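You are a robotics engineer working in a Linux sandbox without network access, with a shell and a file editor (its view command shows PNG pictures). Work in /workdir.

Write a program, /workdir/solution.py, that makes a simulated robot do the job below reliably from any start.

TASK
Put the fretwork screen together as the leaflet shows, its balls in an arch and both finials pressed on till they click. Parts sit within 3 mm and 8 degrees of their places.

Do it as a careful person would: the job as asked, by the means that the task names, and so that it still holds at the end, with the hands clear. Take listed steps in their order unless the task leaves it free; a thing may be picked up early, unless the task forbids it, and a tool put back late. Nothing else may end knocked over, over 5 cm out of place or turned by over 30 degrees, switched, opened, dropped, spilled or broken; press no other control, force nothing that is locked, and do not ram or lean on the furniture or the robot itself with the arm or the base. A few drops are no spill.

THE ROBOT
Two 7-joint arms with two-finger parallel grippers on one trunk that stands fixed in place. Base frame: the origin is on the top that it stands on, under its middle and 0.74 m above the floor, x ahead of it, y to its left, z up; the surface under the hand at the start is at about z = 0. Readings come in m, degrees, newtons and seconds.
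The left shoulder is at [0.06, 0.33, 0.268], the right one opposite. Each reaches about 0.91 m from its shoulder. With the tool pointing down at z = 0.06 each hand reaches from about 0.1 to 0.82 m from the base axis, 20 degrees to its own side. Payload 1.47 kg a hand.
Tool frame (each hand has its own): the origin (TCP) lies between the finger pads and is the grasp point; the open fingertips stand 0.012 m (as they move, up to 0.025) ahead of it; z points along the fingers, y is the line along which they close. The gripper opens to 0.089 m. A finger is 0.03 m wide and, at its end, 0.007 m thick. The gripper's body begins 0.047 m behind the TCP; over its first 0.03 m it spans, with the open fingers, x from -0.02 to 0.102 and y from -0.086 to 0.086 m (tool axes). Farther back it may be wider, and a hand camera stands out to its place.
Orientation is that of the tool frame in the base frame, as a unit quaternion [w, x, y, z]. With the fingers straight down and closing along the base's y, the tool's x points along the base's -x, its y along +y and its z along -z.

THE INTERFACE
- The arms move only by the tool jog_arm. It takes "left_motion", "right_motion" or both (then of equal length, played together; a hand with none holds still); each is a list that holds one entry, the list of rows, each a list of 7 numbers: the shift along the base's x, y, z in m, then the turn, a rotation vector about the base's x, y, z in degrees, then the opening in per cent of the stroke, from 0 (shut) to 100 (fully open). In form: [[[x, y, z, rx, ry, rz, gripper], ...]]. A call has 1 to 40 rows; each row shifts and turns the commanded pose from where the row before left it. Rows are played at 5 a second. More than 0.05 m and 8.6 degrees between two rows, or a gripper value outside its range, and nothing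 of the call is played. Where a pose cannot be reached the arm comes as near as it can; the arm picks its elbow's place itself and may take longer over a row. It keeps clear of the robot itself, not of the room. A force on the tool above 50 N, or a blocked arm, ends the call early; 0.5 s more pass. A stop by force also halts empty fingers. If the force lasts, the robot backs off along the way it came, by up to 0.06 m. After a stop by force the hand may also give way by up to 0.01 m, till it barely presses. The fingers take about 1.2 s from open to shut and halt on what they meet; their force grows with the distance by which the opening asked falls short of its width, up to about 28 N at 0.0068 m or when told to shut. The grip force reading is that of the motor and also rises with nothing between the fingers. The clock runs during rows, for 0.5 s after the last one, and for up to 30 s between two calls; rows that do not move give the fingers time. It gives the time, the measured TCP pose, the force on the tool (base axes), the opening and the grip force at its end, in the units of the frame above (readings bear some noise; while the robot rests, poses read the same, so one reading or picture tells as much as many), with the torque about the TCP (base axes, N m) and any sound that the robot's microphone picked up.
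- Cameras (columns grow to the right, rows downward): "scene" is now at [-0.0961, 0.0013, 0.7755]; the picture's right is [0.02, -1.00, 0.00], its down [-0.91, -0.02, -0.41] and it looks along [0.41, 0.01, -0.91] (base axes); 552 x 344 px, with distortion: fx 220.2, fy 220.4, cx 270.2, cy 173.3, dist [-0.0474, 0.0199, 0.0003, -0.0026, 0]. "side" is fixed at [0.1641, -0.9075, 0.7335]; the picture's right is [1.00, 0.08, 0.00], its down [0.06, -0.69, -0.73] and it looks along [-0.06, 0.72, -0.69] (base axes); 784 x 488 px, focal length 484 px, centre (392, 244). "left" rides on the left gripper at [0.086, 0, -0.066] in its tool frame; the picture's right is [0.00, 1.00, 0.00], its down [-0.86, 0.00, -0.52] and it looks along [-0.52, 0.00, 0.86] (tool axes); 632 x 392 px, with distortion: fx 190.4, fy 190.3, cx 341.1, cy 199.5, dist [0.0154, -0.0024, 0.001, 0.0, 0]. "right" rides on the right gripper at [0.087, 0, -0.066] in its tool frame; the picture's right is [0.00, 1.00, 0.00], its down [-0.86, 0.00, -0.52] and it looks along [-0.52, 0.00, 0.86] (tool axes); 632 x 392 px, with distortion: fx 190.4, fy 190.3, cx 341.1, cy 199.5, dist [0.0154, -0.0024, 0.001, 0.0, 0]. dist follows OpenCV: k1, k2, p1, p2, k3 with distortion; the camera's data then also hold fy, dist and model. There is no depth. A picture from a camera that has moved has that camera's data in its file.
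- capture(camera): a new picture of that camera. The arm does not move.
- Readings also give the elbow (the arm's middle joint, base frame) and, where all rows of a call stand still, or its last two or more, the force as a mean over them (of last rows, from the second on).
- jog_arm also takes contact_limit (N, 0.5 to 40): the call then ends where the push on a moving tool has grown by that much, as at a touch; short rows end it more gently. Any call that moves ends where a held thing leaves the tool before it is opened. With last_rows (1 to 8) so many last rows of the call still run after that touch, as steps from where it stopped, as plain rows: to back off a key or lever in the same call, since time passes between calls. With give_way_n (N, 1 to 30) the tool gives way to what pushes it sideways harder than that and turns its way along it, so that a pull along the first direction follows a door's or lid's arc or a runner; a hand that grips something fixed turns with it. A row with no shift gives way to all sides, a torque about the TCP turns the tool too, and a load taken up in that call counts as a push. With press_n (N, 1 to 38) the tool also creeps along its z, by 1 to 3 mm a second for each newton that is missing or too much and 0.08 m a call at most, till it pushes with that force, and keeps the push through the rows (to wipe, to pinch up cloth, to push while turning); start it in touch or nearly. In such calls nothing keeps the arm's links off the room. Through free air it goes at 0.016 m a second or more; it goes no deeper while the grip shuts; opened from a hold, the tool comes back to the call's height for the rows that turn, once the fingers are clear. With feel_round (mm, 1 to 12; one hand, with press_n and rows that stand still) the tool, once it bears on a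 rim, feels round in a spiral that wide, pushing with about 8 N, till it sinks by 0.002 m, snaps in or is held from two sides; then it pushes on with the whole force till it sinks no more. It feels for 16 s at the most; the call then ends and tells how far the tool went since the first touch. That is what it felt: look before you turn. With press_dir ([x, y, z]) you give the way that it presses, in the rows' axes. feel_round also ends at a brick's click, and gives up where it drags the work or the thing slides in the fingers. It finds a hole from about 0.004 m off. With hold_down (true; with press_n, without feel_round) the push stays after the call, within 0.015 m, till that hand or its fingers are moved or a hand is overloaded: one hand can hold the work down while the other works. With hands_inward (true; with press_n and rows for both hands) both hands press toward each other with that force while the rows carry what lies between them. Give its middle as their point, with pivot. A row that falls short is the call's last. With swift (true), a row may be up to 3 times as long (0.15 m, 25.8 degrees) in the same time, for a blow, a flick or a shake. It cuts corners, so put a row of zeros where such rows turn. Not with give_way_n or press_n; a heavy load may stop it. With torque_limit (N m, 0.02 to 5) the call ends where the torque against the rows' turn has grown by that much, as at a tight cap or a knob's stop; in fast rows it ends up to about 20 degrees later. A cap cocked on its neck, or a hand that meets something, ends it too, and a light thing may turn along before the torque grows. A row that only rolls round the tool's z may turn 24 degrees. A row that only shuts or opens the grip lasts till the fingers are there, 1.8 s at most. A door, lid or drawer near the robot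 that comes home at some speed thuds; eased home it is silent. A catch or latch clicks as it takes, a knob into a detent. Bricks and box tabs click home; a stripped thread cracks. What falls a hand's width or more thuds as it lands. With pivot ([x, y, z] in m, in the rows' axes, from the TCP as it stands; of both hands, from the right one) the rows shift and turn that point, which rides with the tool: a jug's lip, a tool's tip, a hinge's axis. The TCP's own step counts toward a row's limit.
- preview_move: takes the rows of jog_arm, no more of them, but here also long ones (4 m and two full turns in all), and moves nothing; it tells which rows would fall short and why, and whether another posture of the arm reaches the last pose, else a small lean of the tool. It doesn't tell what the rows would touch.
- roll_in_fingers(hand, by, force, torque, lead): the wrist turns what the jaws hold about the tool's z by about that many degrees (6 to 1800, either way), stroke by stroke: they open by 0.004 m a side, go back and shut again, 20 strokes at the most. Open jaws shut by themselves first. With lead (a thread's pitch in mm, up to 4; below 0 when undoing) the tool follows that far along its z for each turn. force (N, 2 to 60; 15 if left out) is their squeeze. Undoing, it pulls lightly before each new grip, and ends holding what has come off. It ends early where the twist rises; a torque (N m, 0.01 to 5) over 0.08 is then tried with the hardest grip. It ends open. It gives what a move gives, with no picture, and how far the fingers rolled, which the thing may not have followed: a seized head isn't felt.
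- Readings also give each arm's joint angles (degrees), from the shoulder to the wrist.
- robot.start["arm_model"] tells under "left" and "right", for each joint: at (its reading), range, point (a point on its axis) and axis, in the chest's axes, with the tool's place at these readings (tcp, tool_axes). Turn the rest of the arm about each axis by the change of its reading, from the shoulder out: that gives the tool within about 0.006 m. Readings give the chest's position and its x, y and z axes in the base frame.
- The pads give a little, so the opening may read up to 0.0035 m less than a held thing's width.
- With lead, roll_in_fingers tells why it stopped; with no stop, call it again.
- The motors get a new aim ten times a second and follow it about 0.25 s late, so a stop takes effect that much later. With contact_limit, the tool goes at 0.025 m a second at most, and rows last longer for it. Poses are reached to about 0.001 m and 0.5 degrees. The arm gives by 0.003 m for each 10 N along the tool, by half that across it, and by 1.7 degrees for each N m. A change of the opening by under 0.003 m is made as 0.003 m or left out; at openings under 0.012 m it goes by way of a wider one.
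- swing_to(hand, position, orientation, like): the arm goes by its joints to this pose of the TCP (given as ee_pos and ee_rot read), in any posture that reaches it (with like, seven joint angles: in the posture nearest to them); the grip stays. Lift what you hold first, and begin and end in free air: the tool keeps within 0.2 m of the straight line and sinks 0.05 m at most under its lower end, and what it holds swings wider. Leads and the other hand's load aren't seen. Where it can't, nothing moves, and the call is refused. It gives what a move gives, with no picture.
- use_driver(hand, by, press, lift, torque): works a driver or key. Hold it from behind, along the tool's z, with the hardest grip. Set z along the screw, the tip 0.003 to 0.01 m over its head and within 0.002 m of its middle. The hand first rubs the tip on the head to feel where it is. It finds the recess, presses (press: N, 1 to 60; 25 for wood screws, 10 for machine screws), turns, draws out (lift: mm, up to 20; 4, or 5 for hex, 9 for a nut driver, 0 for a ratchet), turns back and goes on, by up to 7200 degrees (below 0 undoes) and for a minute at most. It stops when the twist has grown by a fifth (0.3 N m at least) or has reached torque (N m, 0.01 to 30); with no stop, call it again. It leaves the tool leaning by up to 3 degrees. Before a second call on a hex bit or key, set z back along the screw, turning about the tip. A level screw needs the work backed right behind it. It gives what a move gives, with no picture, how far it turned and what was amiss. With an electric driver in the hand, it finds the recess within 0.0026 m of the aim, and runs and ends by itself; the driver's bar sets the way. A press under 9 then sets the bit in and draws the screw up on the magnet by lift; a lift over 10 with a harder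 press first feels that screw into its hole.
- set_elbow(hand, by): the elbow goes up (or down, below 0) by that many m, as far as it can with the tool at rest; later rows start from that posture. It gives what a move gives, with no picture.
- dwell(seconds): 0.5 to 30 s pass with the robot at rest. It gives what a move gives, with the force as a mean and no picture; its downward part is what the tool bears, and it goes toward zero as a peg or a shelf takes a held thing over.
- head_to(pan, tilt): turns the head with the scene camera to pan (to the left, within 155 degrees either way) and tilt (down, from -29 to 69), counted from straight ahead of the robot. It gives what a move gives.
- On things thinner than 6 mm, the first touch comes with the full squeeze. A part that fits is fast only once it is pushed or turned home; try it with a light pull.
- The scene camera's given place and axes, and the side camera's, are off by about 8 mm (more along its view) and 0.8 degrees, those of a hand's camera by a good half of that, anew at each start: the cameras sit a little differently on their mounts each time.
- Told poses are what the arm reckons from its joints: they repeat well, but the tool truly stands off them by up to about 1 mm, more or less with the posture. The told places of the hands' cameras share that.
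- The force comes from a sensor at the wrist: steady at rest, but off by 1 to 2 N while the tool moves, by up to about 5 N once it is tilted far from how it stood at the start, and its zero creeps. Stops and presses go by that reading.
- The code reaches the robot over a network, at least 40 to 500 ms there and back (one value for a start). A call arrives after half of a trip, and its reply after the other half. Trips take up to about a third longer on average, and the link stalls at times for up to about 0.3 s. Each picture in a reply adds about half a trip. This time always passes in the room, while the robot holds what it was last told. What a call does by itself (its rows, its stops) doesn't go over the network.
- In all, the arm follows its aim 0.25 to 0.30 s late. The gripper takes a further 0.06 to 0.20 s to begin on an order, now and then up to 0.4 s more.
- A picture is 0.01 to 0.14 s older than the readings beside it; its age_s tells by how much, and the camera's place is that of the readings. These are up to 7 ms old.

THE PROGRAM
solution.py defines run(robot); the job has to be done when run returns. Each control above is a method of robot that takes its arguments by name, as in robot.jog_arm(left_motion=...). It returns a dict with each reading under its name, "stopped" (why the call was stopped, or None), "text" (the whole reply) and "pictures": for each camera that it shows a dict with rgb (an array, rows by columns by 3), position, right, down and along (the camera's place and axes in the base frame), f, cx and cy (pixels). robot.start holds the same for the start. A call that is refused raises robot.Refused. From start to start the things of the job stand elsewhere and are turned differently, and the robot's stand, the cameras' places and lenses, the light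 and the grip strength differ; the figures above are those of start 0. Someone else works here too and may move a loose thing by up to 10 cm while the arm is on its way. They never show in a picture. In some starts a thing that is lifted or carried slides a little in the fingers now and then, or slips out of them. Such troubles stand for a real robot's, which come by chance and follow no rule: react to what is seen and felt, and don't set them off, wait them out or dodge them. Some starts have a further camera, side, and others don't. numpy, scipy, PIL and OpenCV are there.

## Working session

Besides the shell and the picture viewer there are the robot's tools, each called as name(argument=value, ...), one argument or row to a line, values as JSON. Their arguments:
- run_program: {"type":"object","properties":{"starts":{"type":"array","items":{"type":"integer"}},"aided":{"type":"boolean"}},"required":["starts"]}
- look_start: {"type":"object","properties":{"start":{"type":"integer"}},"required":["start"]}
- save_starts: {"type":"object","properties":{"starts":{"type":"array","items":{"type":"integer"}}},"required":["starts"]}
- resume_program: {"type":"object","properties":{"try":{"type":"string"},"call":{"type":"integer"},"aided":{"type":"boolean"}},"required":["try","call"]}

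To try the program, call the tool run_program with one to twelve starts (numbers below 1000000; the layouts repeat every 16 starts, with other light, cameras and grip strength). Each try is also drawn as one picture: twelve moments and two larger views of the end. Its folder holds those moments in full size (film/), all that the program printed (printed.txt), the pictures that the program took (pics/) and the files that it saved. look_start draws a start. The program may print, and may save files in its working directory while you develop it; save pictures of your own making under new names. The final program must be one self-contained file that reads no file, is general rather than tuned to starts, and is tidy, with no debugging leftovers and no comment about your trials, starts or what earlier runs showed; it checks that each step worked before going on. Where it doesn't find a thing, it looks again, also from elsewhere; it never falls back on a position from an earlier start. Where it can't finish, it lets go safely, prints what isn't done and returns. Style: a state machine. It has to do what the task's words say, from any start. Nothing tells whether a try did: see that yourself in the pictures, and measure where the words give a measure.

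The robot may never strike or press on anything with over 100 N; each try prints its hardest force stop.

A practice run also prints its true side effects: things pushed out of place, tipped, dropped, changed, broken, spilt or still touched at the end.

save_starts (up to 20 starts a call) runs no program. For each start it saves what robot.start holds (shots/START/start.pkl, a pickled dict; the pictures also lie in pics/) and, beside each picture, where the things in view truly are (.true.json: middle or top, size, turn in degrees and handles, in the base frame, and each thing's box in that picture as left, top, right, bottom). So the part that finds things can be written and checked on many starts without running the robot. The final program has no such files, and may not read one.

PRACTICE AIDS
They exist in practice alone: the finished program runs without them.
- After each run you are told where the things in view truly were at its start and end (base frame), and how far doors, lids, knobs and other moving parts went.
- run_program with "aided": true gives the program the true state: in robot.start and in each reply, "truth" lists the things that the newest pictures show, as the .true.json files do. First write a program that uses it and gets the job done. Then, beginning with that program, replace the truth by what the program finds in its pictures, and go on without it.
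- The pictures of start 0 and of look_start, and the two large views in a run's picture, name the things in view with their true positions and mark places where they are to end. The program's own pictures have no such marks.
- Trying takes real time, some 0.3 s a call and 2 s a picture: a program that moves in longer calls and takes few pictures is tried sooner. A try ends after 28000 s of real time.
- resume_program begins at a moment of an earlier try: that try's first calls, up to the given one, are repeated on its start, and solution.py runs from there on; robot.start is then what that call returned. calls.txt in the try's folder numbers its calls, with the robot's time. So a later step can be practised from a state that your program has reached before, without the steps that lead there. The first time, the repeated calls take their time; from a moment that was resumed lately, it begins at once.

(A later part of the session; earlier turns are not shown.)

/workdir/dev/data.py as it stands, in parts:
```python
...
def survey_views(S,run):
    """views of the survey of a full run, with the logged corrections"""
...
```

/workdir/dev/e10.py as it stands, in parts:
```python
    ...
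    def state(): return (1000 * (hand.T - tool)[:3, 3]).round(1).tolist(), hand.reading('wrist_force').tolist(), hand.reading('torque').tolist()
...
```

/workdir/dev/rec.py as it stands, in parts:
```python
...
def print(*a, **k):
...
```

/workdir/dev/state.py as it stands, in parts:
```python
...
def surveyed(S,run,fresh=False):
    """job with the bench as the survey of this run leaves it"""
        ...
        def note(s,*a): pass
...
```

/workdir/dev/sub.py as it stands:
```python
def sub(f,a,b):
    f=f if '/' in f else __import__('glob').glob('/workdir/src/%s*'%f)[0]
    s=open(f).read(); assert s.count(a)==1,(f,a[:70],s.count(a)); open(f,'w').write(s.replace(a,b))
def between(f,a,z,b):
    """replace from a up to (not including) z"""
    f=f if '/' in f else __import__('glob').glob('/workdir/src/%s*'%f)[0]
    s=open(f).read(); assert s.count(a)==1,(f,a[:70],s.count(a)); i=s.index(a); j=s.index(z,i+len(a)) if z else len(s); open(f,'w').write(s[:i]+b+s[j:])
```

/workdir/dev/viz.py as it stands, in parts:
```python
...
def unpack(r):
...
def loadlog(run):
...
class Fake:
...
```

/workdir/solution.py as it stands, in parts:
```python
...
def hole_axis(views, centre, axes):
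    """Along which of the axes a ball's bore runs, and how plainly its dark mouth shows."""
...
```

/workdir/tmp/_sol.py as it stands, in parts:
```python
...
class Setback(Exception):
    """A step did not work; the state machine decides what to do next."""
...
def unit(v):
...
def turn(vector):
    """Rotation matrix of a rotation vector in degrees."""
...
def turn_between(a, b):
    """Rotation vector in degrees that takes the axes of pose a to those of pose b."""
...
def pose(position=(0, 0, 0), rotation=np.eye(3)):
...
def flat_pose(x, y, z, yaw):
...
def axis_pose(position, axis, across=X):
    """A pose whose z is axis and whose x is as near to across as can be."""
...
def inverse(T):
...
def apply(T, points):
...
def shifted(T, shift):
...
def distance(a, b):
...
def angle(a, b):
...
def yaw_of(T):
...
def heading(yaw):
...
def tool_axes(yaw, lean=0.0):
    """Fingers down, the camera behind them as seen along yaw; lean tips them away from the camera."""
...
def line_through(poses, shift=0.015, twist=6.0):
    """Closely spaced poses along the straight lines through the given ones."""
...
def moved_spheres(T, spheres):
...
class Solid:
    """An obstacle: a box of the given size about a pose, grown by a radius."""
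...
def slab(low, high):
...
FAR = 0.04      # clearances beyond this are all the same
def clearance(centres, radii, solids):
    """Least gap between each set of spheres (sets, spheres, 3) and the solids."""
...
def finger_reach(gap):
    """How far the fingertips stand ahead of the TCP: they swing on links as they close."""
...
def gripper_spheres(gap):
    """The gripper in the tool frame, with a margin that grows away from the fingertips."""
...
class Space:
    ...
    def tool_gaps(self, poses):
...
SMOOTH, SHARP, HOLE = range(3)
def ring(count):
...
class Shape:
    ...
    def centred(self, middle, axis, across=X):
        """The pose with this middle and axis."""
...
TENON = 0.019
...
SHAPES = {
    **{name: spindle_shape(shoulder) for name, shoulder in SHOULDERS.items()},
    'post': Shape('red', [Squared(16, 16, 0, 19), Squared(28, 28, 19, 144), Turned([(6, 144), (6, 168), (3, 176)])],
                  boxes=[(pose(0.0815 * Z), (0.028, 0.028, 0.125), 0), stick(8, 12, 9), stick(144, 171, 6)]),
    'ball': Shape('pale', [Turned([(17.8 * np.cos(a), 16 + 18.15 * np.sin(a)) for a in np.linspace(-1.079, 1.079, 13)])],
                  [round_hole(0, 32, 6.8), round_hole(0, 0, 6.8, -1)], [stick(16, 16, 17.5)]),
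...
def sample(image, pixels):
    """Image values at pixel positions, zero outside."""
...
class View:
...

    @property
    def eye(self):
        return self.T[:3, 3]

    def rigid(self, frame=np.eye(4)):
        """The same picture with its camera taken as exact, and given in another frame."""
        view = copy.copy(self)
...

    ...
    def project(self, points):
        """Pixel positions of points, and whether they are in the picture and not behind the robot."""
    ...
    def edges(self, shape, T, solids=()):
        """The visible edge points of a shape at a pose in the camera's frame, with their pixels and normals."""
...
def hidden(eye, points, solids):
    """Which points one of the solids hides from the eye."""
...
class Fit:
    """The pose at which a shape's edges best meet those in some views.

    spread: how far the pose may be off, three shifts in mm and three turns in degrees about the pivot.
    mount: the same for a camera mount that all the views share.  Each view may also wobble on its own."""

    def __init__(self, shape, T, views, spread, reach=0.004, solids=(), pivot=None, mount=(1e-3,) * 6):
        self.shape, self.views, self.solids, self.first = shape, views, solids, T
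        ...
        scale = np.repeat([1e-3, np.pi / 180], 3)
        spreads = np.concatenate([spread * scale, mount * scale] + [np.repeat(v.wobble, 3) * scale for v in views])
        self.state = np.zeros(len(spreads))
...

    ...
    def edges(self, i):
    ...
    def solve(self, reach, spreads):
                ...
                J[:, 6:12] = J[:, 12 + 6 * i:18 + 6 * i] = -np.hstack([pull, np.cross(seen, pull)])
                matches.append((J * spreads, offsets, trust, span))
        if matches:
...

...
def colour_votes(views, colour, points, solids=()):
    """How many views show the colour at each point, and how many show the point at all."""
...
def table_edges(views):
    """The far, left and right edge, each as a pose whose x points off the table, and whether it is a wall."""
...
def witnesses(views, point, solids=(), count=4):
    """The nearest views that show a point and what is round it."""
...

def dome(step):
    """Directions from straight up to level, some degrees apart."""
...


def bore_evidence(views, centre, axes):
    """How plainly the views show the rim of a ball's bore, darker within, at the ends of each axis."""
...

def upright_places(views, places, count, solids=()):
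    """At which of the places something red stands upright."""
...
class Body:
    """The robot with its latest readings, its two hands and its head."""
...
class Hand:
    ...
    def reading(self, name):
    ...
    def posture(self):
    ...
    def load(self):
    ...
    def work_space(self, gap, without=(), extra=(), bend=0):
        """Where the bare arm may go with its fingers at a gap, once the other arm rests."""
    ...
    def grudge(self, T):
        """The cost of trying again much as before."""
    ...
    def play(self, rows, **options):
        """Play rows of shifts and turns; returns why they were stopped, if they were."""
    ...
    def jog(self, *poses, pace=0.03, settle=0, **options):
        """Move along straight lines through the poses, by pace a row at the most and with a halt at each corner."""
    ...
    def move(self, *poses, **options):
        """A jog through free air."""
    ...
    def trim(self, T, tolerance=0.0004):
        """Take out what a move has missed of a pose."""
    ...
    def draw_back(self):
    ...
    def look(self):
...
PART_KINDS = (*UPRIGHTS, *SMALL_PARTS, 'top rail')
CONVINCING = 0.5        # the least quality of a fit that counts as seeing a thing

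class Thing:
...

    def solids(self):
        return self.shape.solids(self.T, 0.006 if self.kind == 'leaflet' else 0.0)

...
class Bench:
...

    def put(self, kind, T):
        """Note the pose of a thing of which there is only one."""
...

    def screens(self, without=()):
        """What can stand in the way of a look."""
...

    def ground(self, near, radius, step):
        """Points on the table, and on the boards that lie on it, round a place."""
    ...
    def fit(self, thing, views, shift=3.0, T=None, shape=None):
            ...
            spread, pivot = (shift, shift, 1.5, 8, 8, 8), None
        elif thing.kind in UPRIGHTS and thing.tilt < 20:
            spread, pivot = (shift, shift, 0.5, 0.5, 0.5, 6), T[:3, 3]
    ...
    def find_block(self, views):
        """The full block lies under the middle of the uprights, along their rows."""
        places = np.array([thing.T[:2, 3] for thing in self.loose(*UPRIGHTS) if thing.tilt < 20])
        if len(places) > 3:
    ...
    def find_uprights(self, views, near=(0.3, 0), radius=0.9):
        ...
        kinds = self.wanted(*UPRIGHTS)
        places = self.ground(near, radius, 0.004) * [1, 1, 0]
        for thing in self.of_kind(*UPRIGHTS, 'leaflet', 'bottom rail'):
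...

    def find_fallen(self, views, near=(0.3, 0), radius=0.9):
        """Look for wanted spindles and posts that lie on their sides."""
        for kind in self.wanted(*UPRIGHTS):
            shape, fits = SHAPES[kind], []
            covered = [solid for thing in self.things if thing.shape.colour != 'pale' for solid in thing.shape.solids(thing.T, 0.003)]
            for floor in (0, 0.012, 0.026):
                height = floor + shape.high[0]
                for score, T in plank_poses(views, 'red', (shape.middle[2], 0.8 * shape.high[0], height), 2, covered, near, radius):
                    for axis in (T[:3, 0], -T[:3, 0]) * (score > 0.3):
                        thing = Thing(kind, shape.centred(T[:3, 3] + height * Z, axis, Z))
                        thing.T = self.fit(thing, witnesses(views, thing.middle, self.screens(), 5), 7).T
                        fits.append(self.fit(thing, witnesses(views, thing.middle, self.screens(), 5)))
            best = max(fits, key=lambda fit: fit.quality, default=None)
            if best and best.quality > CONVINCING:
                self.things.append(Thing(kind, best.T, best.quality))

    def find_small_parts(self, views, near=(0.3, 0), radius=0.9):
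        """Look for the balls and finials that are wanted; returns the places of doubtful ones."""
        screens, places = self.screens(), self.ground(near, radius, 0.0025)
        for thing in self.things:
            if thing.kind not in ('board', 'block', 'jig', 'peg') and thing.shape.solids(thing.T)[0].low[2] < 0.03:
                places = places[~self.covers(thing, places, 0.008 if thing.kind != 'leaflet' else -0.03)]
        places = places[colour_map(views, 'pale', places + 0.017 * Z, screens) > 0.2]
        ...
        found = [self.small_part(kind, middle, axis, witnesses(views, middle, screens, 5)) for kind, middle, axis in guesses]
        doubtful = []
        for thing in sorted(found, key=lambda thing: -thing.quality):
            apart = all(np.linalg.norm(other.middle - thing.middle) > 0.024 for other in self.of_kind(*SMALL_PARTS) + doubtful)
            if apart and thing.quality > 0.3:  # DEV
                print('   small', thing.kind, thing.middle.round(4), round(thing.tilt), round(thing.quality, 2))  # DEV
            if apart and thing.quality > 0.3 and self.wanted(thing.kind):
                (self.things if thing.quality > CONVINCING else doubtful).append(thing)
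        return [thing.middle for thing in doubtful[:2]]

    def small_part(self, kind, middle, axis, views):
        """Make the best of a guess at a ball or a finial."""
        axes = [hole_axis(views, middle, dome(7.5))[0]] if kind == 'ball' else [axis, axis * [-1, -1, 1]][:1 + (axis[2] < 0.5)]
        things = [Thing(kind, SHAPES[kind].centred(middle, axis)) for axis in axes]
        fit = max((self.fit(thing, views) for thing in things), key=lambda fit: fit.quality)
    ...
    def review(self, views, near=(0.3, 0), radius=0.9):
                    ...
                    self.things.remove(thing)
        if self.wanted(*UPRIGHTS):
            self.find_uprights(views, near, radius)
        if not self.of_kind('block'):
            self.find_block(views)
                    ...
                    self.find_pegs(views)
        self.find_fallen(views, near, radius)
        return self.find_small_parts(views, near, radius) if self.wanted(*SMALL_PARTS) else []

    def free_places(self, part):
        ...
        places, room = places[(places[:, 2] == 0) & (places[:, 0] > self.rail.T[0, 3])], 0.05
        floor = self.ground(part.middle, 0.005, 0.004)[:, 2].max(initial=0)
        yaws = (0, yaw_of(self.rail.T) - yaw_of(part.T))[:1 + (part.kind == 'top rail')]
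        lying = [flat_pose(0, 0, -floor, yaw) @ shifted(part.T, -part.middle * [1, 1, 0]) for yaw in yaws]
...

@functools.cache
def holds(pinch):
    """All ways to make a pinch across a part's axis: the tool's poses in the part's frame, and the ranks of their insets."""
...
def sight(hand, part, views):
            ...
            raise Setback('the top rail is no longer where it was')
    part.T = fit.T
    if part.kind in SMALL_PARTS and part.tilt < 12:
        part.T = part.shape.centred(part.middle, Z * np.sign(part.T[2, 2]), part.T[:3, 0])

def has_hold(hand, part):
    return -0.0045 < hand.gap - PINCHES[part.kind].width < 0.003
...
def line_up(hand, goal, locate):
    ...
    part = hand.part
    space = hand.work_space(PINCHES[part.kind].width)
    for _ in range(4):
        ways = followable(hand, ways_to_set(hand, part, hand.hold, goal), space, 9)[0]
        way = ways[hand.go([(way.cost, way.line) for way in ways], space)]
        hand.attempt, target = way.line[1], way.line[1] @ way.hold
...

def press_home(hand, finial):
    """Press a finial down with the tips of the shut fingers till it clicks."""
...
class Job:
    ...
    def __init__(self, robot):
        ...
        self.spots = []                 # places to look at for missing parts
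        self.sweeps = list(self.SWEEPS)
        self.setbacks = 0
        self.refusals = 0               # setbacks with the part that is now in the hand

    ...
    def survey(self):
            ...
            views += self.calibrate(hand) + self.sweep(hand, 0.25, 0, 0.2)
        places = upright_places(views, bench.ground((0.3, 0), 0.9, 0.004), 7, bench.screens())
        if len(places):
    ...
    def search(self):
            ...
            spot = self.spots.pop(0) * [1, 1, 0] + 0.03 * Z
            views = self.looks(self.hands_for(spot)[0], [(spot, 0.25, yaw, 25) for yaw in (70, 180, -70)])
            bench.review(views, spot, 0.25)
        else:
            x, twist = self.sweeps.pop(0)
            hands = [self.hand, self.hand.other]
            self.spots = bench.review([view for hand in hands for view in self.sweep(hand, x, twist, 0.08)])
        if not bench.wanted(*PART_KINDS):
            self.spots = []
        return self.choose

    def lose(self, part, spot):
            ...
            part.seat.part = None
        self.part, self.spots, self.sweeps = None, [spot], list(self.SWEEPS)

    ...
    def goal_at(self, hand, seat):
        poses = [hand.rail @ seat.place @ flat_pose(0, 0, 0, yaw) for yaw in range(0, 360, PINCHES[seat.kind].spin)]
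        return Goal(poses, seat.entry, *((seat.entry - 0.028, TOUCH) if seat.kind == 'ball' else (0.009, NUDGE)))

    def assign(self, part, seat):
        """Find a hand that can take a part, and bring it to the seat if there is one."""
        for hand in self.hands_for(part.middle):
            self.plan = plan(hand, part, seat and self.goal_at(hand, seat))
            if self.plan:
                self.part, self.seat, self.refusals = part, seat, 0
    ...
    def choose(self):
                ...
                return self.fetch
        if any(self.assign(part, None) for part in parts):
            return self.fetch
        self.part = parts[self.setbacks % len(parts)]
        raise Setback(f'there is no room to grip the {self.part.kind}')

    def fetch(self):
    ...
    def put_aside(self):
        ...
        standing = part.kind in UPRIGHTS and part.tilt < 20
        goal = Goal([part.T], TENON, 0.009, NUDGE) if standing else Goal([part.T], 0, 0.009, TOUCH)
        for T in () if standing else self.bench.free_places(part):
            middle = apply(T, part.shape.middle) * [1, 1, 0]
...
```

```bash
cd /workdir/dev; python3 - <<'E'
from sub import *
sub('40','''def upright_places(views''','''def true_bore(views, centre, axis):
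    """The bore of a ball: along the expected axis, unless another shows much more plainly."""
    axes = np.vstack([axis, dome(6)])
    evidence = bore_evidence(views, centre, axes)
    best = axes[evidence.argmax()]
    print(f'   bore off {angle(best * np.sign(best @ axis), axis):.0f} best {evidence.max():.2f} expected {evidence[np.abs(axes @ axis) > 0.97].max():.2f}')  # DEV
    return best * np.sign(best @ axis) if evidence.max() > evidence[np.abs(axes @ axis) > 0.97].max() + 0.25 else axis


def stray_red(views, points, known, solids):
    """Those of the points at which the views show something red that is none of the known red solids."""
    points = points[colour_votes(views, 'red', points)[0] > 1.5]
    ayes, noes = np.zeros((2, len(points)))
    for view in views:
        pixels, shown = view.project(points)
        shown &= ~hidden(view.eye, points, solids)
        red = sample(view.masks['red'], pixels)
        ayes += shown * red * ~hidden(view.eye, points + 0.5 * unit(points - view.eye), known)
        noes += shown * (1 - red)
    return points[(ayes > 1.5) & (ayes > 2.5 * noes)]


def sticks_among(points, length, count):
    """Straight runs of points, the fullest first, each as its two ends."""
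    random, runs = np.random.default_rng(0), []
    while len(runs) < count and len(points) > 12:
        best = np.zeros(len(points), bool)
        for a, b in points[random.integers(len(points), size=(600, 2))]:
            if 0.03 < np.linalg.norm(b - a) < length:
                offsets = points - (a + b) / 2
                run = (np.linalg.norm(np.cross(offsets, unit(b - a)), axis=1) < 0.016) & (np.abs(offsets @ unit(b - a)) < 0.7 * length)
                best = max(best, run, key=np.sum)
        if best.sum() < 12:
            break
        middle = points[best].mean(0)
        axis = np.linalg.svd(points[best] - middle, full_matrices=False)[2][0]
        along = (points[best] - middle) @ axis
        runs.append((middle + along.min() * axis, middle + along.max() * axis))
        points = points[~best]
    return runs


def upright_places(views''')
between('60','''    def find_fallen(self''','''    def find_small_parts''','''    def find_fallen(self, views, near=(0.3, 0), radius=0.9):
        """Look for wanted spindles and posts that lie or lean somewhere."""
        known = [solid for thing in self.things if thing.shape.colour == 'red' for solid in thing.shape.solids(thing.T, 0.003)]
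        points = self.ground(near, radius, 0.004)[:, None] + np.outer(np.r_[0.005:0.03:0.005, 0.03:0.13:0.008], Z)
        points = stray_red(views, points.reshape(-1, 3), known, self.screens())
        for ends in sticks_among(points, SHAPES['post'].high[2], len(self.wanted(*UPRIGHTS)) + 2):
            seen, things = witnesses(views, np.mean(ends, 0) + 0.01 * Z, self.screens(), 5), []
            for kind, (foot, top) in itertools.product(set(self.wanted(*UPRIGHTS)), (ends, ends[::-1])):
                shape, axis = SHAPES[kind], unit(top - foot)
                lack = shape.high[2] - np.linalg.norm(top - foot)
                for slide in np.linspace(-lack, lack, 1 + int(abs(lack) / 0.012)) / 2 * (abs(lack) > 0.012):
                    thing = Thing(kind, shape.centred((foot + top) / 2 + slide * axis, axis, Z))
                    thing.T = self.fit(thing, seen, 7).T
                    fit = self.fit(thing, seen)
                    things.append(Thing(kind, fit.T, fit.quality))
            best = max(things, key=lambda thing: thing.quality, default=None)
            if best:  # DEV
                print('   fallen', best.kind, np.round(ends, 3).tolist(), best.middle.round(4), round(best.tilt, 1), round(best.quality, 2), len(seen))  # DEV
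            if best and best.quality > 0.45:
                self.things.append(best)

''')
sub('60','''        self.find_fallen(views, near, radius)
''','''        if self.wanted(*UPRIGHTS):
            self.find_fallen(views, near, radius)
''')
between('60','''        doubtful = []
''','''    def small_part''','''        doubtful = []
        for thing in sorted(found, key=lambda thing: -thing.quality):
            apart = all(np.linalg.norm(other.middle - thing.middle) > 0.024 for other in self.of_kind(*SMALL_PARTS) + doubtful)
            if apart and thing.quality > 0.3:  # DEV
                print('   small', thing.kind, thing.middle.round(4), round(thing.tilt), round(thing.quality, 2))  # DEV
            if apart and thing.quality > 0.3 and self.wanted(thing.kind):
                plain = (thing.kind != 'ball' or np.linalg.norm(thing.middle[:2] - near[:2]) < 0.03
                         or bore_evidence(witnesses(views, thing.middle, screens, 5), thing.middle, thing.T[None, :3, 2])[0] > 0.35)
                (self.things if thing.quality > CONVINCING and plain else doubtful).append(thing)
        return [thing.middle for thing in doubtful[:3]]

''')
sub('60','''        axes = [hole_axis(views, middle, dome(7.5))[0]] if kind == 'ball' else [axis, axis * [-1, -1, 1]][:1 + (axis[2] < 0.5)]
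''','''        if kind == 'ball':
            axes = [dome(6)[bore_evidence(views, middle, dome(6)).argmax()]]
        else:
            axes = [axis, axis * [-1, -1, 1]][:1 + (axis[2] < 0.5)]
''')
sub('40','''def dome(step):''','''@functools.cache
def dome(step):''')
sub('60','''        floor = self.ground(part.middle, 0.005, 0.004)[:, 2].max(initial=0)
''','''        floor = apply(part.T, part.shape.edges[:, :3])[:, 2].min()
''')

# ---- handling
between('70','''    part.T = fit.T
    if part.kind in SMALL_PARTS and part.tilt < 12:''','''def press_home''','''    middle = apply(fit.T, part.shape.middle)
    if part.kind == 'ball' and angle(true_bore(views, middle, fit.T[:3, 2]), fit.T[:3, 2]) > 1:
        raise Setback('the ball does not lie as it seemed to')
    part.T = fit.T
    if part.kind in SMALL_PARTS and part.tilt < 12:
        part.T = part.shape.centred(middle, Z * np.sign(part.T[2, 2]), part.T[:3, 0])


def has_hold(hand):
    return -0.0045 < hand.gap - hand.pinch.width < 0.003


def off_the_table(T, gap):
    """A pose of the tool, raised as far as its fingertips need."""
    spheres = moved_spheres(T, gripper_spheres(gap))
    return shifted(T, Z * max(0.001 - (spheres[:, 2] - spheres[:, 3]).min(), 0))


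def take(hand, part, ways, bend):
    """Grip a part and lift it."""
    hand.grip(ways[0].opening)
    way = ways[hand.go([(way.cost, way.line) for way in ways], hand.work_space(ways[0].opening, [part], bend=bend))]
    print(f'   take {part.kind} {hand.side} lean {angle(way.hold[:3, 2], -Z):.0f} pinch {way.pinch[:2]} at {apply(way.hold, Z * way.pinch.height).round(3)} cost {way.cost:.0f} opening {way.opening:.3f} z {way.line[1][:3, 2].round(2)} yaw {yaw_of(way.line[1]):.0f} q {hand.posture.round()}')  # DEV
    hand.attempt, hand.way_out, hand.pinch = way.line[1], (way.line[0], way.opening), way.pinch
    hand.grip(way.opening)
    part.T, views = way.line[1] @ way.hold, [hand.steady_look()]
    sight(hand, part, views)
    grip = off_the_table(part.T @ inverse(way.hold), way.pinch.width)
    if hand.jog(backed(grip, STANDOFF - 0.008), grip, pace=0.005, settle=1, contact_limit=TOUCH):
        raise Setback(f'something is in the way of the {part.kind}')
    sight(hand, part, views + [hand.look()])
    grip = off_the_table(part.T @ inverse(way.hold), way.pinch.width)
    hand.trim(grip, 0.0008)
    if distance(hand.T, grip) > 0.003:
        raise Setback(f'the hand does not get to the {part.kind}')
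    hand.grip(0)
    if not has_hold(hand):
        raise Setback(f'the fingers closed to {hand.gap:.4f} m on the {part.kind}')
    hold, height = inverse(hand.T) @ part.T, way.pinch.height
    axis, point = unit(hold[:3, 2] * [1, 0, 1]), apply(hold, Z * height) * [1, 0, 1]
    stop = hand.jog(shifted(hand.T, way.line[2][:3, 3] - way.line[1][:3, 3]), pace=0.005, settle=2, contact_limit=NUDGE)
    hand.way_out = (backed(hand.T, 0.03), way.opening)
    if stop or not has_hold(hand):
        raise Setback(f'the {part.kind} did not come up')
    hand.part, hand.hold, hand.way_out = part, axis_pose(point - axis * height, axis, hold[:3, 0] * [1, 0, 1]), None
    hand.bench.things.remove(part)


def measure_hold(hand, view):
    """See how the part sits in the fingers; that it has slid or tipped has to show plainly to be believed."""
    if not has_hold(hand):
        raise Setback(f'the {hand.part.kind} has left the fingers')
    part, view = hand.part, view.rigid(view.tool)
    pivot = apply(hand.hold, Z * hand.pinch.height)
    spread = (1.0, 0.7, 1.0) + {'ball': (4, 4, 4), 'finial': (3, 5, 3)}.get(part.kind, (0.4, 1.2, 0.4))
    fit = Fit(part.shape, hand.hold, [view], spread, 0.004, pivot=pivot)
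    first = fit.quality  # DEV
    if part.kind in SMALL_PARTS:
        least, changes = fit.quality + 0.1, [(length * way, 0) for length in (0.004, 0.009) for way in ring(8)[:, [0, 2, 1]]]
    else:
        least = fit.quality + (0.12 if fit.quality < 0.4 else 0.25)
        changes = itertools.product(np.outer((0, 4, 8, 12, -4, -9, -15), view.tool[2, :3]) * [-0.001, 0, -0.001], (0, -6, 6, -14, 14))
    for slide, tip in changes:
        T = pose(pivot + slide, turn(Y * tip)) @ shifted(hand.hold, -pivot)
        other = Fit(part.shape, T, [view], np.multiply(spread, (2, 1, 2, 1, 2, 1)), 0.004, pivot=pivot + slide)
        if other.quality > max(least, 0.35):
            fit, least = other, other.quality
    print(f'   hold {part.kind} q{first:.2f} {"SLID" * bool(first != fit.quality)} q{fit.quality:.2f} n{fit.seen} gap {hand.gap:.4f} moved {1000 * (apply(fit.T, Z * hand.pinch.height) - pivot).round(4)} turned {turn_between(hand.hold, fit.T).round(1)}')  # DEV
    hand.body.robot.note('fit', 'hold', part.kind, view.tool @ fit.T, view.tool @ hand.hold)  # DEV
    if fit.quality > 0.35:
        hand.hold = fit.T


def line_up(hand, goal, locate):
    """Bring the held part over its goal; returns the tool's pose with the part there, and how far above it to let go."""
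    part, space = hand.part, hand.work_space(hand.pinch.width)
    for _ in range(4):
        ways = followable(hand, ways_to_set(hand, part, hand.hold, hand.pinch, goal), space, 9)[0]
        way = ways[hand.go([(way.cost, way.line) for way in ways], space)]
        hand.attempt, target = way.line[1], way.line[1] @ way.hold
        drop = target[2, 3] - goal.poses[0][2, 3]
        print(f'   set {part.kind} cost {way.cost:.0f} drop {drop:.3f} tool z {way.line[1][:3, 2].round(2)} x {way.line[1][:3, 0].round(2)} q {hand.posture.round()}')  # DEV
        view = hand.steady_look()
        measure_hold(hand, view)
        if part.kind == 'ball' and locate:      # it may have rolled between the pads
            middle = apply(hand.hold, part.shape.middle)
            hand.hold = part.shape.centred(middle, true_bore([view.rigid(view.tool)], middle, hand.hold[:3, 2]), hand.hold[:3, 0])
        target = spun(locate(view), target, part.kind) if locate else shifted(target, -Z * drop)
        tool = target @ inverse(hand.hold)
        if distance(shifted(tool, Z * drop), way.line[1]) < 0.008 and np.linalg.norm(turn_between(tool, way.line[1])) < 6:
            return tool, drop
    raise Setback(f'the {part.kind} does not stay put in the fingers')


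def lower(hand, height, snug):
    """Lower the tool to a height or a touch; a snug part that stops early is eased round its hole and then pushed."""
    hand.jog(shifted(hand.T, Z * (height - hand.T[2, 3])), pace=0.002, contact_limit=TOUCH)
    print(f'   touch: short {hand.T[2, 3] - height:.4f} force {hand.reading("wrist_force")}')  # DEV
    if snug and hand.T[2, 3] > height + 0.009:
        spiral = np.r_[np.linspace(0, 0.003, 24), 0][:, None] * heading(45 * np.arange(25))
        hand.play(np.hstack([np.diff(spiral, axis=0), np.zeros((24, 3))]), press_n=6, press_dir=[0, 0, -1])
        print(f'   eased: short {hand.T[2, 3] - height:.4f} force {hand.reading("wrist_force")}')  # DEV
    if snug and height + 0.001 < hand.T[2, 3] < height + 0.019:
        hand.jog(shifted(hand.T, Z * (height - hand.T[2, 3])), pace=0.002, contact_limit=NUDGE - TOUCH)


def set_down(hand, goal, locate=None):
    """Bring the held part to a goal and leave it there; locate gives the goal's pose from a close view.

    Where the part meets a rim it is lifted and measured again, and then also tried a little to each side."""
    part = hand.part
    for ahead, aside in np.array([(0, 0), (0, 0), (2.5, 0), (-2.5, 0), (0, 2.5), (0, -2.5)]) / 1000:
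        tool, drop = line_up(hand, goal, locate)
        tool, hand.way_out = shifted(tool, ahead * np.cross(tool[:3, 1], Z) + aside * tool[:3, 1]), (hand.T, None)
        above = shifted(tool, Z * (goal.entry + 0.006))
        hand.move(shifted(above, Z * 0.008), above, pace=0.008, settle=1)
        hand.trim(above)
        lower(hand, tool[2, 3] + (drop if drop > 0.001 else -0.002), goal.snug)
        print(f'   lowered: short {hand.T[2, 3] - tool[2, 3] - drop:.4f} lateral {1000 * (hand.T - tool)[:2, 3].round(4)} force {hand.reading("wrist_force")}')  # DEV
        target = tool @ hand.hold
        measure_hold(hand, hand.steady_look())
        miss = (hand.T @ hand.hold - target)[:3, 3]
        print(f'   miss {1000 * miss.round(4)}')  # DEV
        if miss[2] < goal.leeway and (np.linalg.norm(miss[:2]) < 0.009 or not goal.entry):
            break
        print('   RIM')  # DEV
        hand.draw_back()
    else:
        raise Setback(f'the {part.kind} does not go into its place')
    opening = hand.pinch.width + LET_GO
    hand.grip(opening)
    part.T, hand.part, hand.way_out = target, None, (backed(hand.T, STANDOFF), opening)
    hand.bench.things.append(part)
    hand.draw_back()


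def ways_to_shove(hand, part):
    """Strokes of the shut fingers that push a part towards the open; each way's hold is where the part ends."""
    spheres, fingers, ways = moved_spheres(part.T, part.shape.spheres()), gripper_spheres(0), []
    spaces, bounds = (hand.work_space(0), hand.work_space(0, [part])), hand.bench.solids([part])[1:] + hand.bench.brinks()
    along = part.T[:3, 0 if part.kind == 'top rail' else 2]
    for yaw, length in itertools.product(np.degrees(np.arctan2(along[1], along[0])) + np.arange(0, 360, 30), (0.04, 0.09)):
        way = heading(yaw)
        room = np.array([[clearance(sphere[None, None, :3] + step * way, sphere[3:], bounds)[0] for sphere in spheres]
                         for step in np.linspace(0, length, 5)])
        gain = room[-1].mean() - room[0].mean()
        if gain < 0.002 or room.min() < min(room[0].min(), 0) - 0.003:
            continue
        tilts = [0 * X] + [tilt * heading(yaw + side) for tilt in (25, 45) for side in (0, 90, 180)]
        for tilt, spin, height in itertools.product(tilts, range(0, 360, 90), (-0.005, 0.0055)):
            T = backed(pose(part.middle, turn(tilt) @ tool_axes(yaw + spin)), finger_reach(0))
            tips = moved_spheres(T, fingers)
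            rise = Z * (part.middle[2] + height - (tips[:, 2] - tips[:, 3]).min())
            offsets, reach = tips[:, None, :3] + rise - spheres[:, :3], tips[:, 3:] + spheres[:, 3] + 0.003
            overlap = reach ** 2 - (np.cross(offsets, way) ** 2).sum(-1)
            start = shifted(T, rise - way * (offsets @ way + np.sqrt(np.abs(overlap)))[overlap > 0].max(initial=0))
            line = [backed(start, STANDOFF), start, shifted(start, way * length)]
            gap = min(space.tool_gaps(line_through(leg)).min() for space, leg in zip(spaces, (line[:2], line[1:])))
            if gap > TIGHT:
                cost = 8000 * (FAR - gain) + 600 * length + np.linalg.norm(tilt) + 4000 * height + crowding(gap) / 2 + hand.grudge(start)
                ways.append(Way(cost, line, shifted(part.T, way * length), None, 0))
    return ways


def shove(hand, part, ways):
    """Push a part along the table with the shut fingers."""
    hand.grip(0)
    way = ways[hand.go([(way.cost, way.line) for way in ways], hand.work_space(0))]
    print(f'   shove {part.kind} {hand.side} cost {way.cost:.0f} from {part.middle.round(3)} by {(way.hold - part.T)[:3, 3].round(3)} z {way.line[1][:3, 2].round(2)}')  # DEV
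    hand.attempt, hand.way_out = way.line[1], (way.line[0], None)
    if hand.jog(way.line[1], pace=0.005, settle=1, contact_limit=TOUCH):
        raise Setback(f'something is in the way beside the {part.kind}')
    hand.jog(way.line[2], pace=0.003, settle=1, contact_limit=TOUCH)
    part.T, hand.way_out = way.hold, (backed(hand.T, STANDOFF), None)
    hand.draw_back()


''')
sub('60','''    def screens(self, without=()):''','''    def brinks(self):
        """Where no part should be pushed: past the table's edges and in among the robot's columns."""
        return [Solid(edge @ pose(X * 0.25), (0.5, 4, 4)) for edge, _, _ in self.edges] + [slab((-0.5, -1, 0), (0.11, 1, 1))]

    def screens(self, without=()):''')

# ---- job
sub('80','''*((seat.entry - 0.028, TOUCH) if seat.kind == 'ball' else (0.009, NUDGE)))''','''*((seat.entry - 0.028, False) if seat.kind == 'ball' else (0.009, True)))''')
sub('80','''        for hand in self.hands_for(part.middle):
            self.plan = plan(hand, part, seat and self.goal_at(hand, seat))
''','''        for tight, hand in itertools.product((False, True), self.hands_for(part.middle)):
            self.plan = plan(hand, part, seat and self.goal_at(hand, seat), tight=tight)
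''')
sub('80','''        if any(self.assign(part, None) for part in parts):
            return self.fetch
        self.part = parts[self.setbacks % len(parts)]
        raise Setback(f'there is no room to grip the {self.part.kind}')
''','''        if any(self.assign(part, None) for part in parts + bench.neighbours(parts[0])):
            return self.fetch
        self.part = parts[self.setbacks % len(parts)]
        return self.free

    def free(self):
        """Push a part that leaves no room for the fingers out into the open."""
        part = self.part
        for hand in self.hands_for(part.middle) * (not part.stands_in_hole):
            ways = followable(hand, ways_to_shove(hand, part), hand.work_space(0), 9)[0]
            if ways:
                shove(self.use(hand), part, ways)
                self.setbacks += 1
                self.lose(part, part.middle)
                return self.choose
        raise Setback(f'there is no room to grip the {part.kind}')
''')
sub('80','''        space = hand.work_space(PINCHES[part.kind].width)
        standing = part.kind in UPRIGHTS and part.tilt < 20
        goal = Goal([part.T], TENON, 0.009, NUDGE) if standing else Goal([part.T], 0, 0.009, TOUCH)
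        for T in () if standing else self.bench.free_places(part):''','''        space = hand.work_space(hand.pinch.width)
        goal = Goal([part.T], TENON * part.stands_in_hole, 0.009, part.stands_in_hole)
        for T in () if part.stands_in_hole else self.bench.free_places(part):''')
sub('80','''0, 0.009, TOUCH)
            if followable(hand, ways_to_set(hand, part, hand.hold, option)''','''0, 0.009, False)
            if followable(hand, ways_to_set(hand, part, hand.hold, hand.pinch, option)''')
sub('80','has_hold(hand, part)','has_hold(hand)')
sub('80','''[(spot, 0.25, yaw, 25) for yaw in (70, 180, -70)]''','''[(spot, 0.25, yaw, 35) for yaw in (70, 180, -70)]''')
sub('60','''    def solids(self):
        return self.shape.solids(self.T, 0.006''','''    @property
    def stands_in_hole(self):
        return self.kind in UPRIGHTS and self.tilt < 20

    def solids(self):
        return self.shape.solids(self.T, 0.006''')
sub('60','''        elif thing.kind in UPRIGHTS and thing.tilt < 20:''','''        elif thing.stands_in_hole:''')
sub('60','''self.loose(*UPRIGHTS) if thing.tilt < 20])''','''self.loose(*UPRIGHTS) if thing.stands_in_hole])''')
sub('60','''    def put(self, kind, T):''','''    def neighbours(self, part):
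        """The other parts that lie close beside one."""
        spheres = moved_spheres(part.T, part.shape.spheres())
        return [other for other in self.loose(*PART_KINDS) if other is not part and not other.stands_in_hole
                and clearance(spheres[None, :, :3], spheres[:, 3], other.solids())[0] < 0.02]

    def put(self, kind, T):''')
# edge bias
sub('30','''        spreads = np.concatenate([spread * scale, mount * scale] + [np.repeat(v.wobble, 3) * scale for v in views])''',
'''        spreads = np.concatenate([spread * scale, mount * scale] + [np.repeat(v.wobble, 3) * scale for v in views] + [[self.HALO]])''')
sub('30','''Each view may also wobble on its own."""
''','''Each view may also wobble on its own."""
    HALO = 0.3      # pixels by which blur may make a silhouette seem wider or narrower
''')
sub('30','''                matches.append((J * spreads, offsets, trust, span))''','''                J[:, -1] = kinds == SMOOTH
                matches.append((J * spreads, offsets - J[:, -1] * self.state[-1], trust, span))''')
E
cat > fallen.py <<'E'
from state import *
import sys,re,time
S=__import__('build').load()
def searches(run):
    """(first call,last call) of each search state"""
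    L=[(m.group(1),int(m.group(2))) for m in re.finditer(r'== (\w+) .* call (\d+)',open('/workdir/runs/'+run+'/out.txt').read())]
    return [(a[1],b[1]) for a,b in zip(L,L[1:]) if a[0]=='search']
def views_between(run,c0,c1):
    log=loadlog('/workdir/runs/'+run); b=S.Body(Fake(log),S.Bench()); n=0; views=[]; truth={}
    for c in ('scene','left','right'): b.view(c,b.robot.start['pictures'][c])
    for name,kw,r in log[1:]:
        if name=='note':
            if kw[0]=='correction': b.hands[kw[1]=='right'].correction=kw[2]; b.hands[kw[1]=='right'].wobble=(.6,.1)
            continue
        n+=1
        if isinstance(r,str): continue
        if n>c1: break
        if name=='capture':
            c=kw['camera']
            if c!='scene' and (n>c0 or n<70):
                pic=unpack(r)['pictures'][c]; b.robot.capture=lambda camera:{'pictures':{camera:pic}}; v=b.hands[c=='right'].look()
                if n>c0:
                    views.append(v)
                    for t in r.get('truth',[]): truth[(t['name'],tuple(np.round(t['centre'],2)))]=t
        elif name!='preview_move': b.readings.update(r)
    return views,list(truth.values())
def bench_from_truth(job,truth):
    """move uprights to where the truth has them; drop fallen ones"""
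    B=job.bench; ups=[t for t in truth if ('spindle' in t['name'] or 'post' in t['name'])]
    B.things=[t for t in B.things if t.kind not in S.UPRIGHTS]
    for t in ups:
        kind=[k for k in S.UPRIGHTS if k in t['name']][0]
        if t['tilt']<10 and t['foot_top_z'][0]<.012 and B.wanted(kind): B.things.append(S.Thing(kind,S.flat_pose(*t['centre'][:2],.007,t['yaw'])))
    return [t for t in ups if t['tilt']>=10]
if __name__=='__main__':
  for run in sys.argv[1:]:
    for c0,c1 in searches(run)[:4]:
        views,truth=views_between(run,c0,c1); job=surveyed(S,run); fallen=bench_from_truth(job,truth)
        if not fallen: continue
        print(run,c0,len(views),[(t['name'],t['centre'],t['tilt']) for t in fallen]); t=time.time()
        job.bench.find_fallen(views); print('   %.1fs'%(time.time()-t))
E
python3 fallen.py 022_start6 022_start7
```

```text
022_start6 139 3 [('low spindle', [0.434, -0.07, 0.009], 92)]
   fallen low spindle [[0.405, -0.134, 0.01], [0.451, -0.011, 0.013]] [ 0.4335 -0.0676  0.0097] 91.6 0.77 2
   1.1s
022_start6 167 3 [('middle spindle', [0.629, 0.02, 0.01], 90), ('low spindle', [0.434, -0.07, 0.009], 92)]
   fallen middle spindle [[-0.049, -0.787, 0.023], [0.071, -0.587, 0.102]] [-0.0113 -0.7227  0.0477] 70.0 0.08 1
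   fallen middle spindle [[-0.124, -0.79, 0.093], [0.053, -0.619, 0.102]] [-0.0484 -0.7188  0.098 ] 90.7 0.08 1
   fallen low spindle [[-0.127, -0.787, 0.112], [0.033, -0.6, 0.12]] [-0.0598 -0.7058  0.112 ] 85.9 0.08 1
   fallen low spindle [[0.047, -0.65, 0.065], [0.179, -0.451, 0.126]] [ 0.0919 -0.5877  0.085 ] 100.5 0.05 1
   4.0s
022_start6 201 3 [('middle spindle', [0.629, 0.02, 0.01], 90), ('low spindle', [0.434, -0.07, 0.009], 92)]
   fallen middle spindle [[-0.013, -0.783, 0.068], [0.172, -0.621, 0.08]] [ 0.1132 -0.6669  0.0716] 86.8 0.04 2
   fallen middle spindle [[0.027, -0.708, 0.12], [0.21, -0.544, 0.103]] [ 0.1526 -0.5938  0.1051] 83.6 0.04 2
   fallen low spindle [[-0.043, -0.821, 0.091], [0.13, -0.648, 0.111]] [ 0.0128 -0.7661  0.0968] 85.6 0.02 1
   fallen middle spindle [[-0.037, -0.831, 0.062], [0.136, -0.684, 0.053]] [ 0.0755 -0.7337  0.0536] 83.7 0.07 2
   5.9s
022_start6 215 3 [('middle spindle', [0.629, 0.02, 0.01], 90), ('low spindle', [0.434, -0.07, 0.009], 92)]
   fallen middle spindle [[0.607, -0.054, 0.018], [0.641, 0.092, 0.015]] [0.629  0.0196 0.0099] 89.8 0.78 3
   fallen low spindle [[0.589, -0.042, 0.047], [0.626, 0.085, 0.034]] [0.6077 0.014  0.0379] 99.2 0.42 3
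   fallen low spindle [[0.574, -0.03, 0.071], [0.606, 0.07, 0.058]] [0.5919 0.019  0.0586] 76.9 0.4 3
   fallen low spindle [[0.561, 0.012, 0.101], [0.624, -0.043, 0.001]] [ 0.6001 -0.0193  0.0385] 39.8 0.46 3
   1.9s
022_start7 167 3 [('middle spindle', [0.11, 0.391, 0.01], 90)]
   fallen middle spindle [[0.399, 0.536, 0.021], [0.422, 0.291, 0.015]] [0.4061 0.3615 0.015 ] 88.0 0.51 2
   1.7s
022_start7 203 3 [('middle spindle', [0.11, 0.391, 0.01], 90)]
   fallen middle spindle [[0.075, 0.459, 0.018], [0.151, 0.327, 0.015]] [0.1099 0.3911 0.0098] 89.9 0.7 3
   0.9s
022_start7 214 3 [('middle spindle', [0.11, 0.391, 0.01], 90)]
   fallen middle spindle [[0.074, 0.458, 0.016], [0.152, 0.327, 0.016]] [0.1098 0.3912 0.0097] 90.2 0.7 3
   0.9s
```

```bash
cd /workdir/dev; python3 - <<'E'
from sub import *
between('40','''def stray_red(''','''def sticks_among''','''def stray_red(views, points, known, solids):
    """Those of the points at which the views show something red that is none of the known red solids."""
    points = points[colour_votes(views, 'red', points)[0] > 1.5]
    ayes, noes = np.zeros((2, len(points)))
    for view in views:
        pixels, shown = view.project(points)
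        shown &= ~hidden(view.eye, points, solids)
        red = sample(view.masks['red'], pixels)
        ayes += shown * red * ~hidden(view.eye, points + 3 * unit(points - view.eye), known)
        noes += shown * (1 - red)
    return points[(ayes > 1.5) & (ayes > 2.5 * noes)]


''')
between('60','''    def find_fallen(self''','''        screens, places = self.screens()''','''    def is_sure(self, thing, views):
        """Whether a find needs no closer look."""
        seen = witnesses(views, thing.middle + 0.005 * Z, self.screens(), 2)
        return thing.quality > CONVINCING and len(seen) > 1 and np.linalg.norm(seen[0].eye - thing.middle) < 0.5

    def find_fallen(self, views):
        """Look for wanted spindles and posts that lie or lean somewhere; returns the places of doubtful ones."""
        floors = [Solid(edge @ pose(X * 2), (4, 8, 0.002)) for edge, wall, _ in self.edges if not wall] + [slab((-4, -4, -0.002), (-0.15, 4, 0))]
        known = [solid for thing in self.things if thing.shape.colour == 'red' for solid in thing.shape.solids(thing.T, 0.004)]
        points = self.ground(step=0.004)[:, None] + np.outer(np.r_[0.005:0.03:0.005, 0.03:0.13:0.008], Z)
        points = stray_red(views, points.reshape(-1, 3), known + floors, self.screens())
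        found = [self.fallen_part(ends, witnesses(views, np.mean(ends, 0) + 0.01 * Z, self.screens(), 5))
                 for ends in sticks_among(points, SHAPES['post'].high[2], 4)]
        found.sort(key=lambda thing: -thing.quality)
        for thing in found:  # DEV
            print('   fallen', thing.kind, thing.middle.round(4), round(thing.tilt, 1), round(thing.quality, 2))  # DEV
        if found and self.is_sure(found[0], views):
            self.things.append(found[0])
            return self.find_fallen(views) if self.wanted(*UPRIGHTS) else []
        return [thing.middle for thing in found[:2] if thing.quality > 0.25]

    def fallen_part(self, ends, views):
        """The wanted spindle or post that best explains something red between two ends."""
        things = []
        for kind, (foot, top) in itertools.product(sorted(set(self.wanted(*UPRIGHTS))), (ends, ends[::-1])):
            shape, axis = SHAPES[kind], unit(top - foot)
            lack = min(abs(shape.high[2] - np.linalg.norm(top - foot)), 0.1)
            slides = np.linspace(0, lack, 1 + int(lack / 0.012))
            for slide in slides - slides.mean():
                thing = Thing(kind, shape.centred((foot + top) / 2 + slide * axis, axis, Z))
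                thing.T = self.fit(thing, views, 7).T
                fit = self.fit(thing, views)
                things.append(Thing(kind, fit.T, fit.quality))
        return max(things, key=lambda thing: thing.quality)

    def find_small_parts(self, views, spot):
        """Look for the balls and finials that are wanted; returns the places of doubtful ones.

        A ball is doubtful while its bore is not plain, unless it lies at the spot that the views were taken for."""
''')
sub('60','''self.screens(), self.ground(near, radius, 0.0025)''','''self.screens(), self.ground(step=0.0025)''')
sub('60','''np.linalg.norm(thing.middle[:2] - near[:2]) < 0.03
''','''np.linalg.norm(thing.middle[:2] - spot[:2]) < 0.03
''')
sub('60','''(self.things if thing.quality > CONVINCING and plain else doubtful)''','''(self.things if plain and self.is_sure(thing, views) else doubtful)''')
sub('60','''    def ground(self, near, radius, step):''','''    def ground(self, near=(0.3, 0), radius=0.9, step=0.004):''')
sub('60','''        if self.wanted(*UPRIGHTS):
            self.find_fallen(views, near, radius)
        return self.find_small_parts(views, near, radius) if self.wanted(*SMALL_PARTS) else []
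''','''        return ((self.find_fallen(views) if self.wanted(*UPRIGHTS) else [])
                + (self.find_small_parts(views, near) if self.wanted(*SMALL_PARTS) else []))
''')
sub('60','self.ground(near, radius, 0.004) * [1, 1, 0]','self.ground(near, radius) * [1, 1, 0]')
sub('80','bench.ground((0.3, 0), 0.9, 0.004)','bench.ground()')
sub('80','''            bench.review(views, spot, 0.25)
''','''            self.searched.append(spot)
            self.note_spots(bench.review(views, spot, 0.25))
''')
sub('80','''            self.spots = bench.review([view for hand in hands for view in self.sweep(hand, x, twist, 0.08)])
        if not bench.wanted(*PART_KINDS):
            self.spots = []
        return self.choose
''','''            self.note_spots(bench.review([view for hand in hands for view in self.sweep(hand, x, twist, 0.08)]))
        if not bench.wanted(*PART_KINDS):
            self.spots = []
        return self.choose

    def note_spots(self, spots):
        for spot in spots:
            if all(np.linalg.norm((spot - other)[:2]) > 0.03 for other in self.searched + self.spots):
                self.spots.append(spot)
''')
sub('80','''        self.part, self.spots, self.sweeps = None, [spot], list(self.SWEEPS)''','''        self.part, self.spots, self.searched, self.sweeps = None, [spot], [], list(self.SWEEPS)''')
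sub('80','''        self.sweeps = list(self.SWEEPS)
        self.setbacks = 0
''','''        self.searched = []              # and those that have been looked at
        self.sweeps = list(self.SWEEPS)
        self.setbacks = 0
''')
sub('60',"CONVINCING = 0.5 ","CONVINCING = 0.55")
E
python3 fallen.py 022_start6 022_start7; cat > edges.py <<'E'
from state import *
import sys
S=__import__('build').load()
for run in sys.argv[1:]:
    b,head,views,truth=survey_views(S,'/workdir/runs/'+run); ry=[t for t in truth if 'bottom' in t['name'] or 'jig' in t['name']][0]['centre'][1]
    f=lambda E:[(round(float(e[0,3] if i==0 else e[1,3]-ry),3),int(round(S.yaw_of(e)))%90,bool(w)) for i,(e,w) in enumerate(E)]
    print(run,f(S.table_edges([head])),f(S.table_edges(views)))
E
python3 edges.py 022_start0 022_start1 022_start2 022_start3 022_start4 022_start6 022_start7 022_start9
```

```text
022_start6 139 3 [('low spindle', [0.434, -0.07, 0.009], 92)]
   fallen low spindle [ 0.436  -0.0678  0.0074] 92.4 0.77
   fallen low spindle [ 0.4337 -0.0676  0.0095] 91.6 0.77
   fallen low spindle [ 0.419  -0.0632  0.0234] 95.5 0.58
   2.4s
022_start6 167 3 [('middle spindle', [0.629, 0.02, 0.01], 90), ('low spindle', [0.434, -0.07, 0.009], 92)]
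   fallen middle spindle [0.6284 0.0194 0.0104] 90.1 0.78
   fallen middle spindle [-0.0024 -0.7397  0.0254] 81.0 0.33
   fallen low spindle [-0.0042 -0.722   0.037 ] 96.6 0.14
   fallen middle spindle [ 0.1583 -0.4989  0.1039] 100.7 0.04
   fallen low spindle [ 0.4335 -0.0703  0.0086] 92.0 0.77
   fallen low spindle [-0.03   -0.752   0.0293] 72.4 0.26
   fallen low spindle [-0.0064 -0.7326  0.033 ] 73.7 0.15
   fallen low spindle [ 0.1603 -0.4903  0.106 ] 100.9 0.03
   5.8s
022_start6 201 3 [('middle spindle', [0.629, 0.02, 0.01], 90), ('low spindle', [0.434, -0.07, 0.009], 92)]
   fallen low spindle [ 0.0653 -0.7541  0.0316] 70.5 0.13
   fallen middle spindle [ 0.0826 -0.6918  0.0722] 103.6 0.05
   fallen middle spindle [ 0.226  -0.5177  0.1157] 94.9 0.02
   fallen middle spindle [ 0.1758 -0.6239  0.0784] 104.4 0.0
   5.5s
022_start6 215 3 [('middle spindle', [0.629, 0.02, 0.01], 90), ('low spindle', [0.434, -0.07, 0.009], 92)]
   fallen middle spindle [0.629  0.0196 0.0099] 89.8 0.78
   fallen middle spindle [0.6113 0.0158 0.0332] 96.3 0.49
   fallen low spindle [ 0.6022 -0.0151  0.0355] 39.3 0.43
   fallen low spindle [0.5919 0.019  0.0586] 76.9 0.4
   3.5s
022_start7 167 3 [('middle spindle', [0.11, 0.391, 0.01], 90)]
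   fallen middle spindle [0.4066 0.3109 0.0236] 96.6 0.44
   fallen middle spindle [0.432  0.3201 0.0144] 92.6 0.39
   fallen middle spindle [0.3933 0.4404 0.0371] 110.1 0.37
   fallen middle spindle [0.3449 0.3992 0.089 ] 105.3 0.37
   3.9s
022_start7 203 3 [('middle spindle', [0.11, 0.391, 0.01], 90)]
   fallen middle spindle [0.1099 0.3911 0.0098] 89.9 0.7
   fallen middle spindle [0.1217 0.3882 0.0244] 72.4 0.37
   fallen middle spindle [0.1212 0.4044 0.0374] 69.0 0.34
   fallen middle spindle [0.1362 0.3791 0.0355] 147.6 0.27
   1.7s
022_start7 214 3 [('middle spindle', [0.11, 0.391, 0.01], 90)]
   fallen middle spindle [0.1098 0.3912 0.0097] 90.2 0.7
   fallen middle spindle [0.1102 0.3912 0.0104] 89.7 0.7
   fallen middle spindle [0.1206 0.3927 0.0278] 81.8 0.45
   fallen middle spindle [0.1594 0.4066 0.096 ] 118.7 0.22
   2.4s
022_start0 [(0.652, 0, True), (0.646, 0, True), (-0.654, 0, False)] [(0.628, 0, True), (0.65, 0, True), (-0.654, 0, False)]
022_start1 [(0.616, 0, True), (0.64, 0, True), (-0.652, 0, False)] [(0.628, 0, True), (0.648, 0, True), (-0.66, 0, False)]
022_start2 [(0.632, 2, True), (0.664, 2, True), (-0.636, 2, False)] [(0.628, 0, True), (0.648, 0, True), (-0.656, 0, False)]
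022_start3 [(0.632, 0, True), (0.676, 0, True), (-0.64, 0, False)] [(0.628, 0, True), (0.648, 0, True), (-0.656, 0, False)]
022_start4 [(0.628, 89, True), (0.644, 89, True), (-0.652, 89, True)] [(0.628, 0, True), (0.648, 0, True), (-0.652, 0, False)]
022_start6 [(0.636, 0, True), (0.664, 0, True), (-0.66, 0, True)] [(0.628, 0, True), (0.648, 0, True), (-0.656, 0, False)]
022_start7 [(0.64, 0, True), (0.656, 0, True), (-0.644, 0, True)] [(0.628, 0, True), (0.648, 0, True), (-0.652, 0, False)]
022_start9 [(0.656, 89, True), (0.65, 89, True), (-0.662, 89, True)] [(0.632, 1, True), (0.642, 1, True), (-0.662, 1, False)]
```

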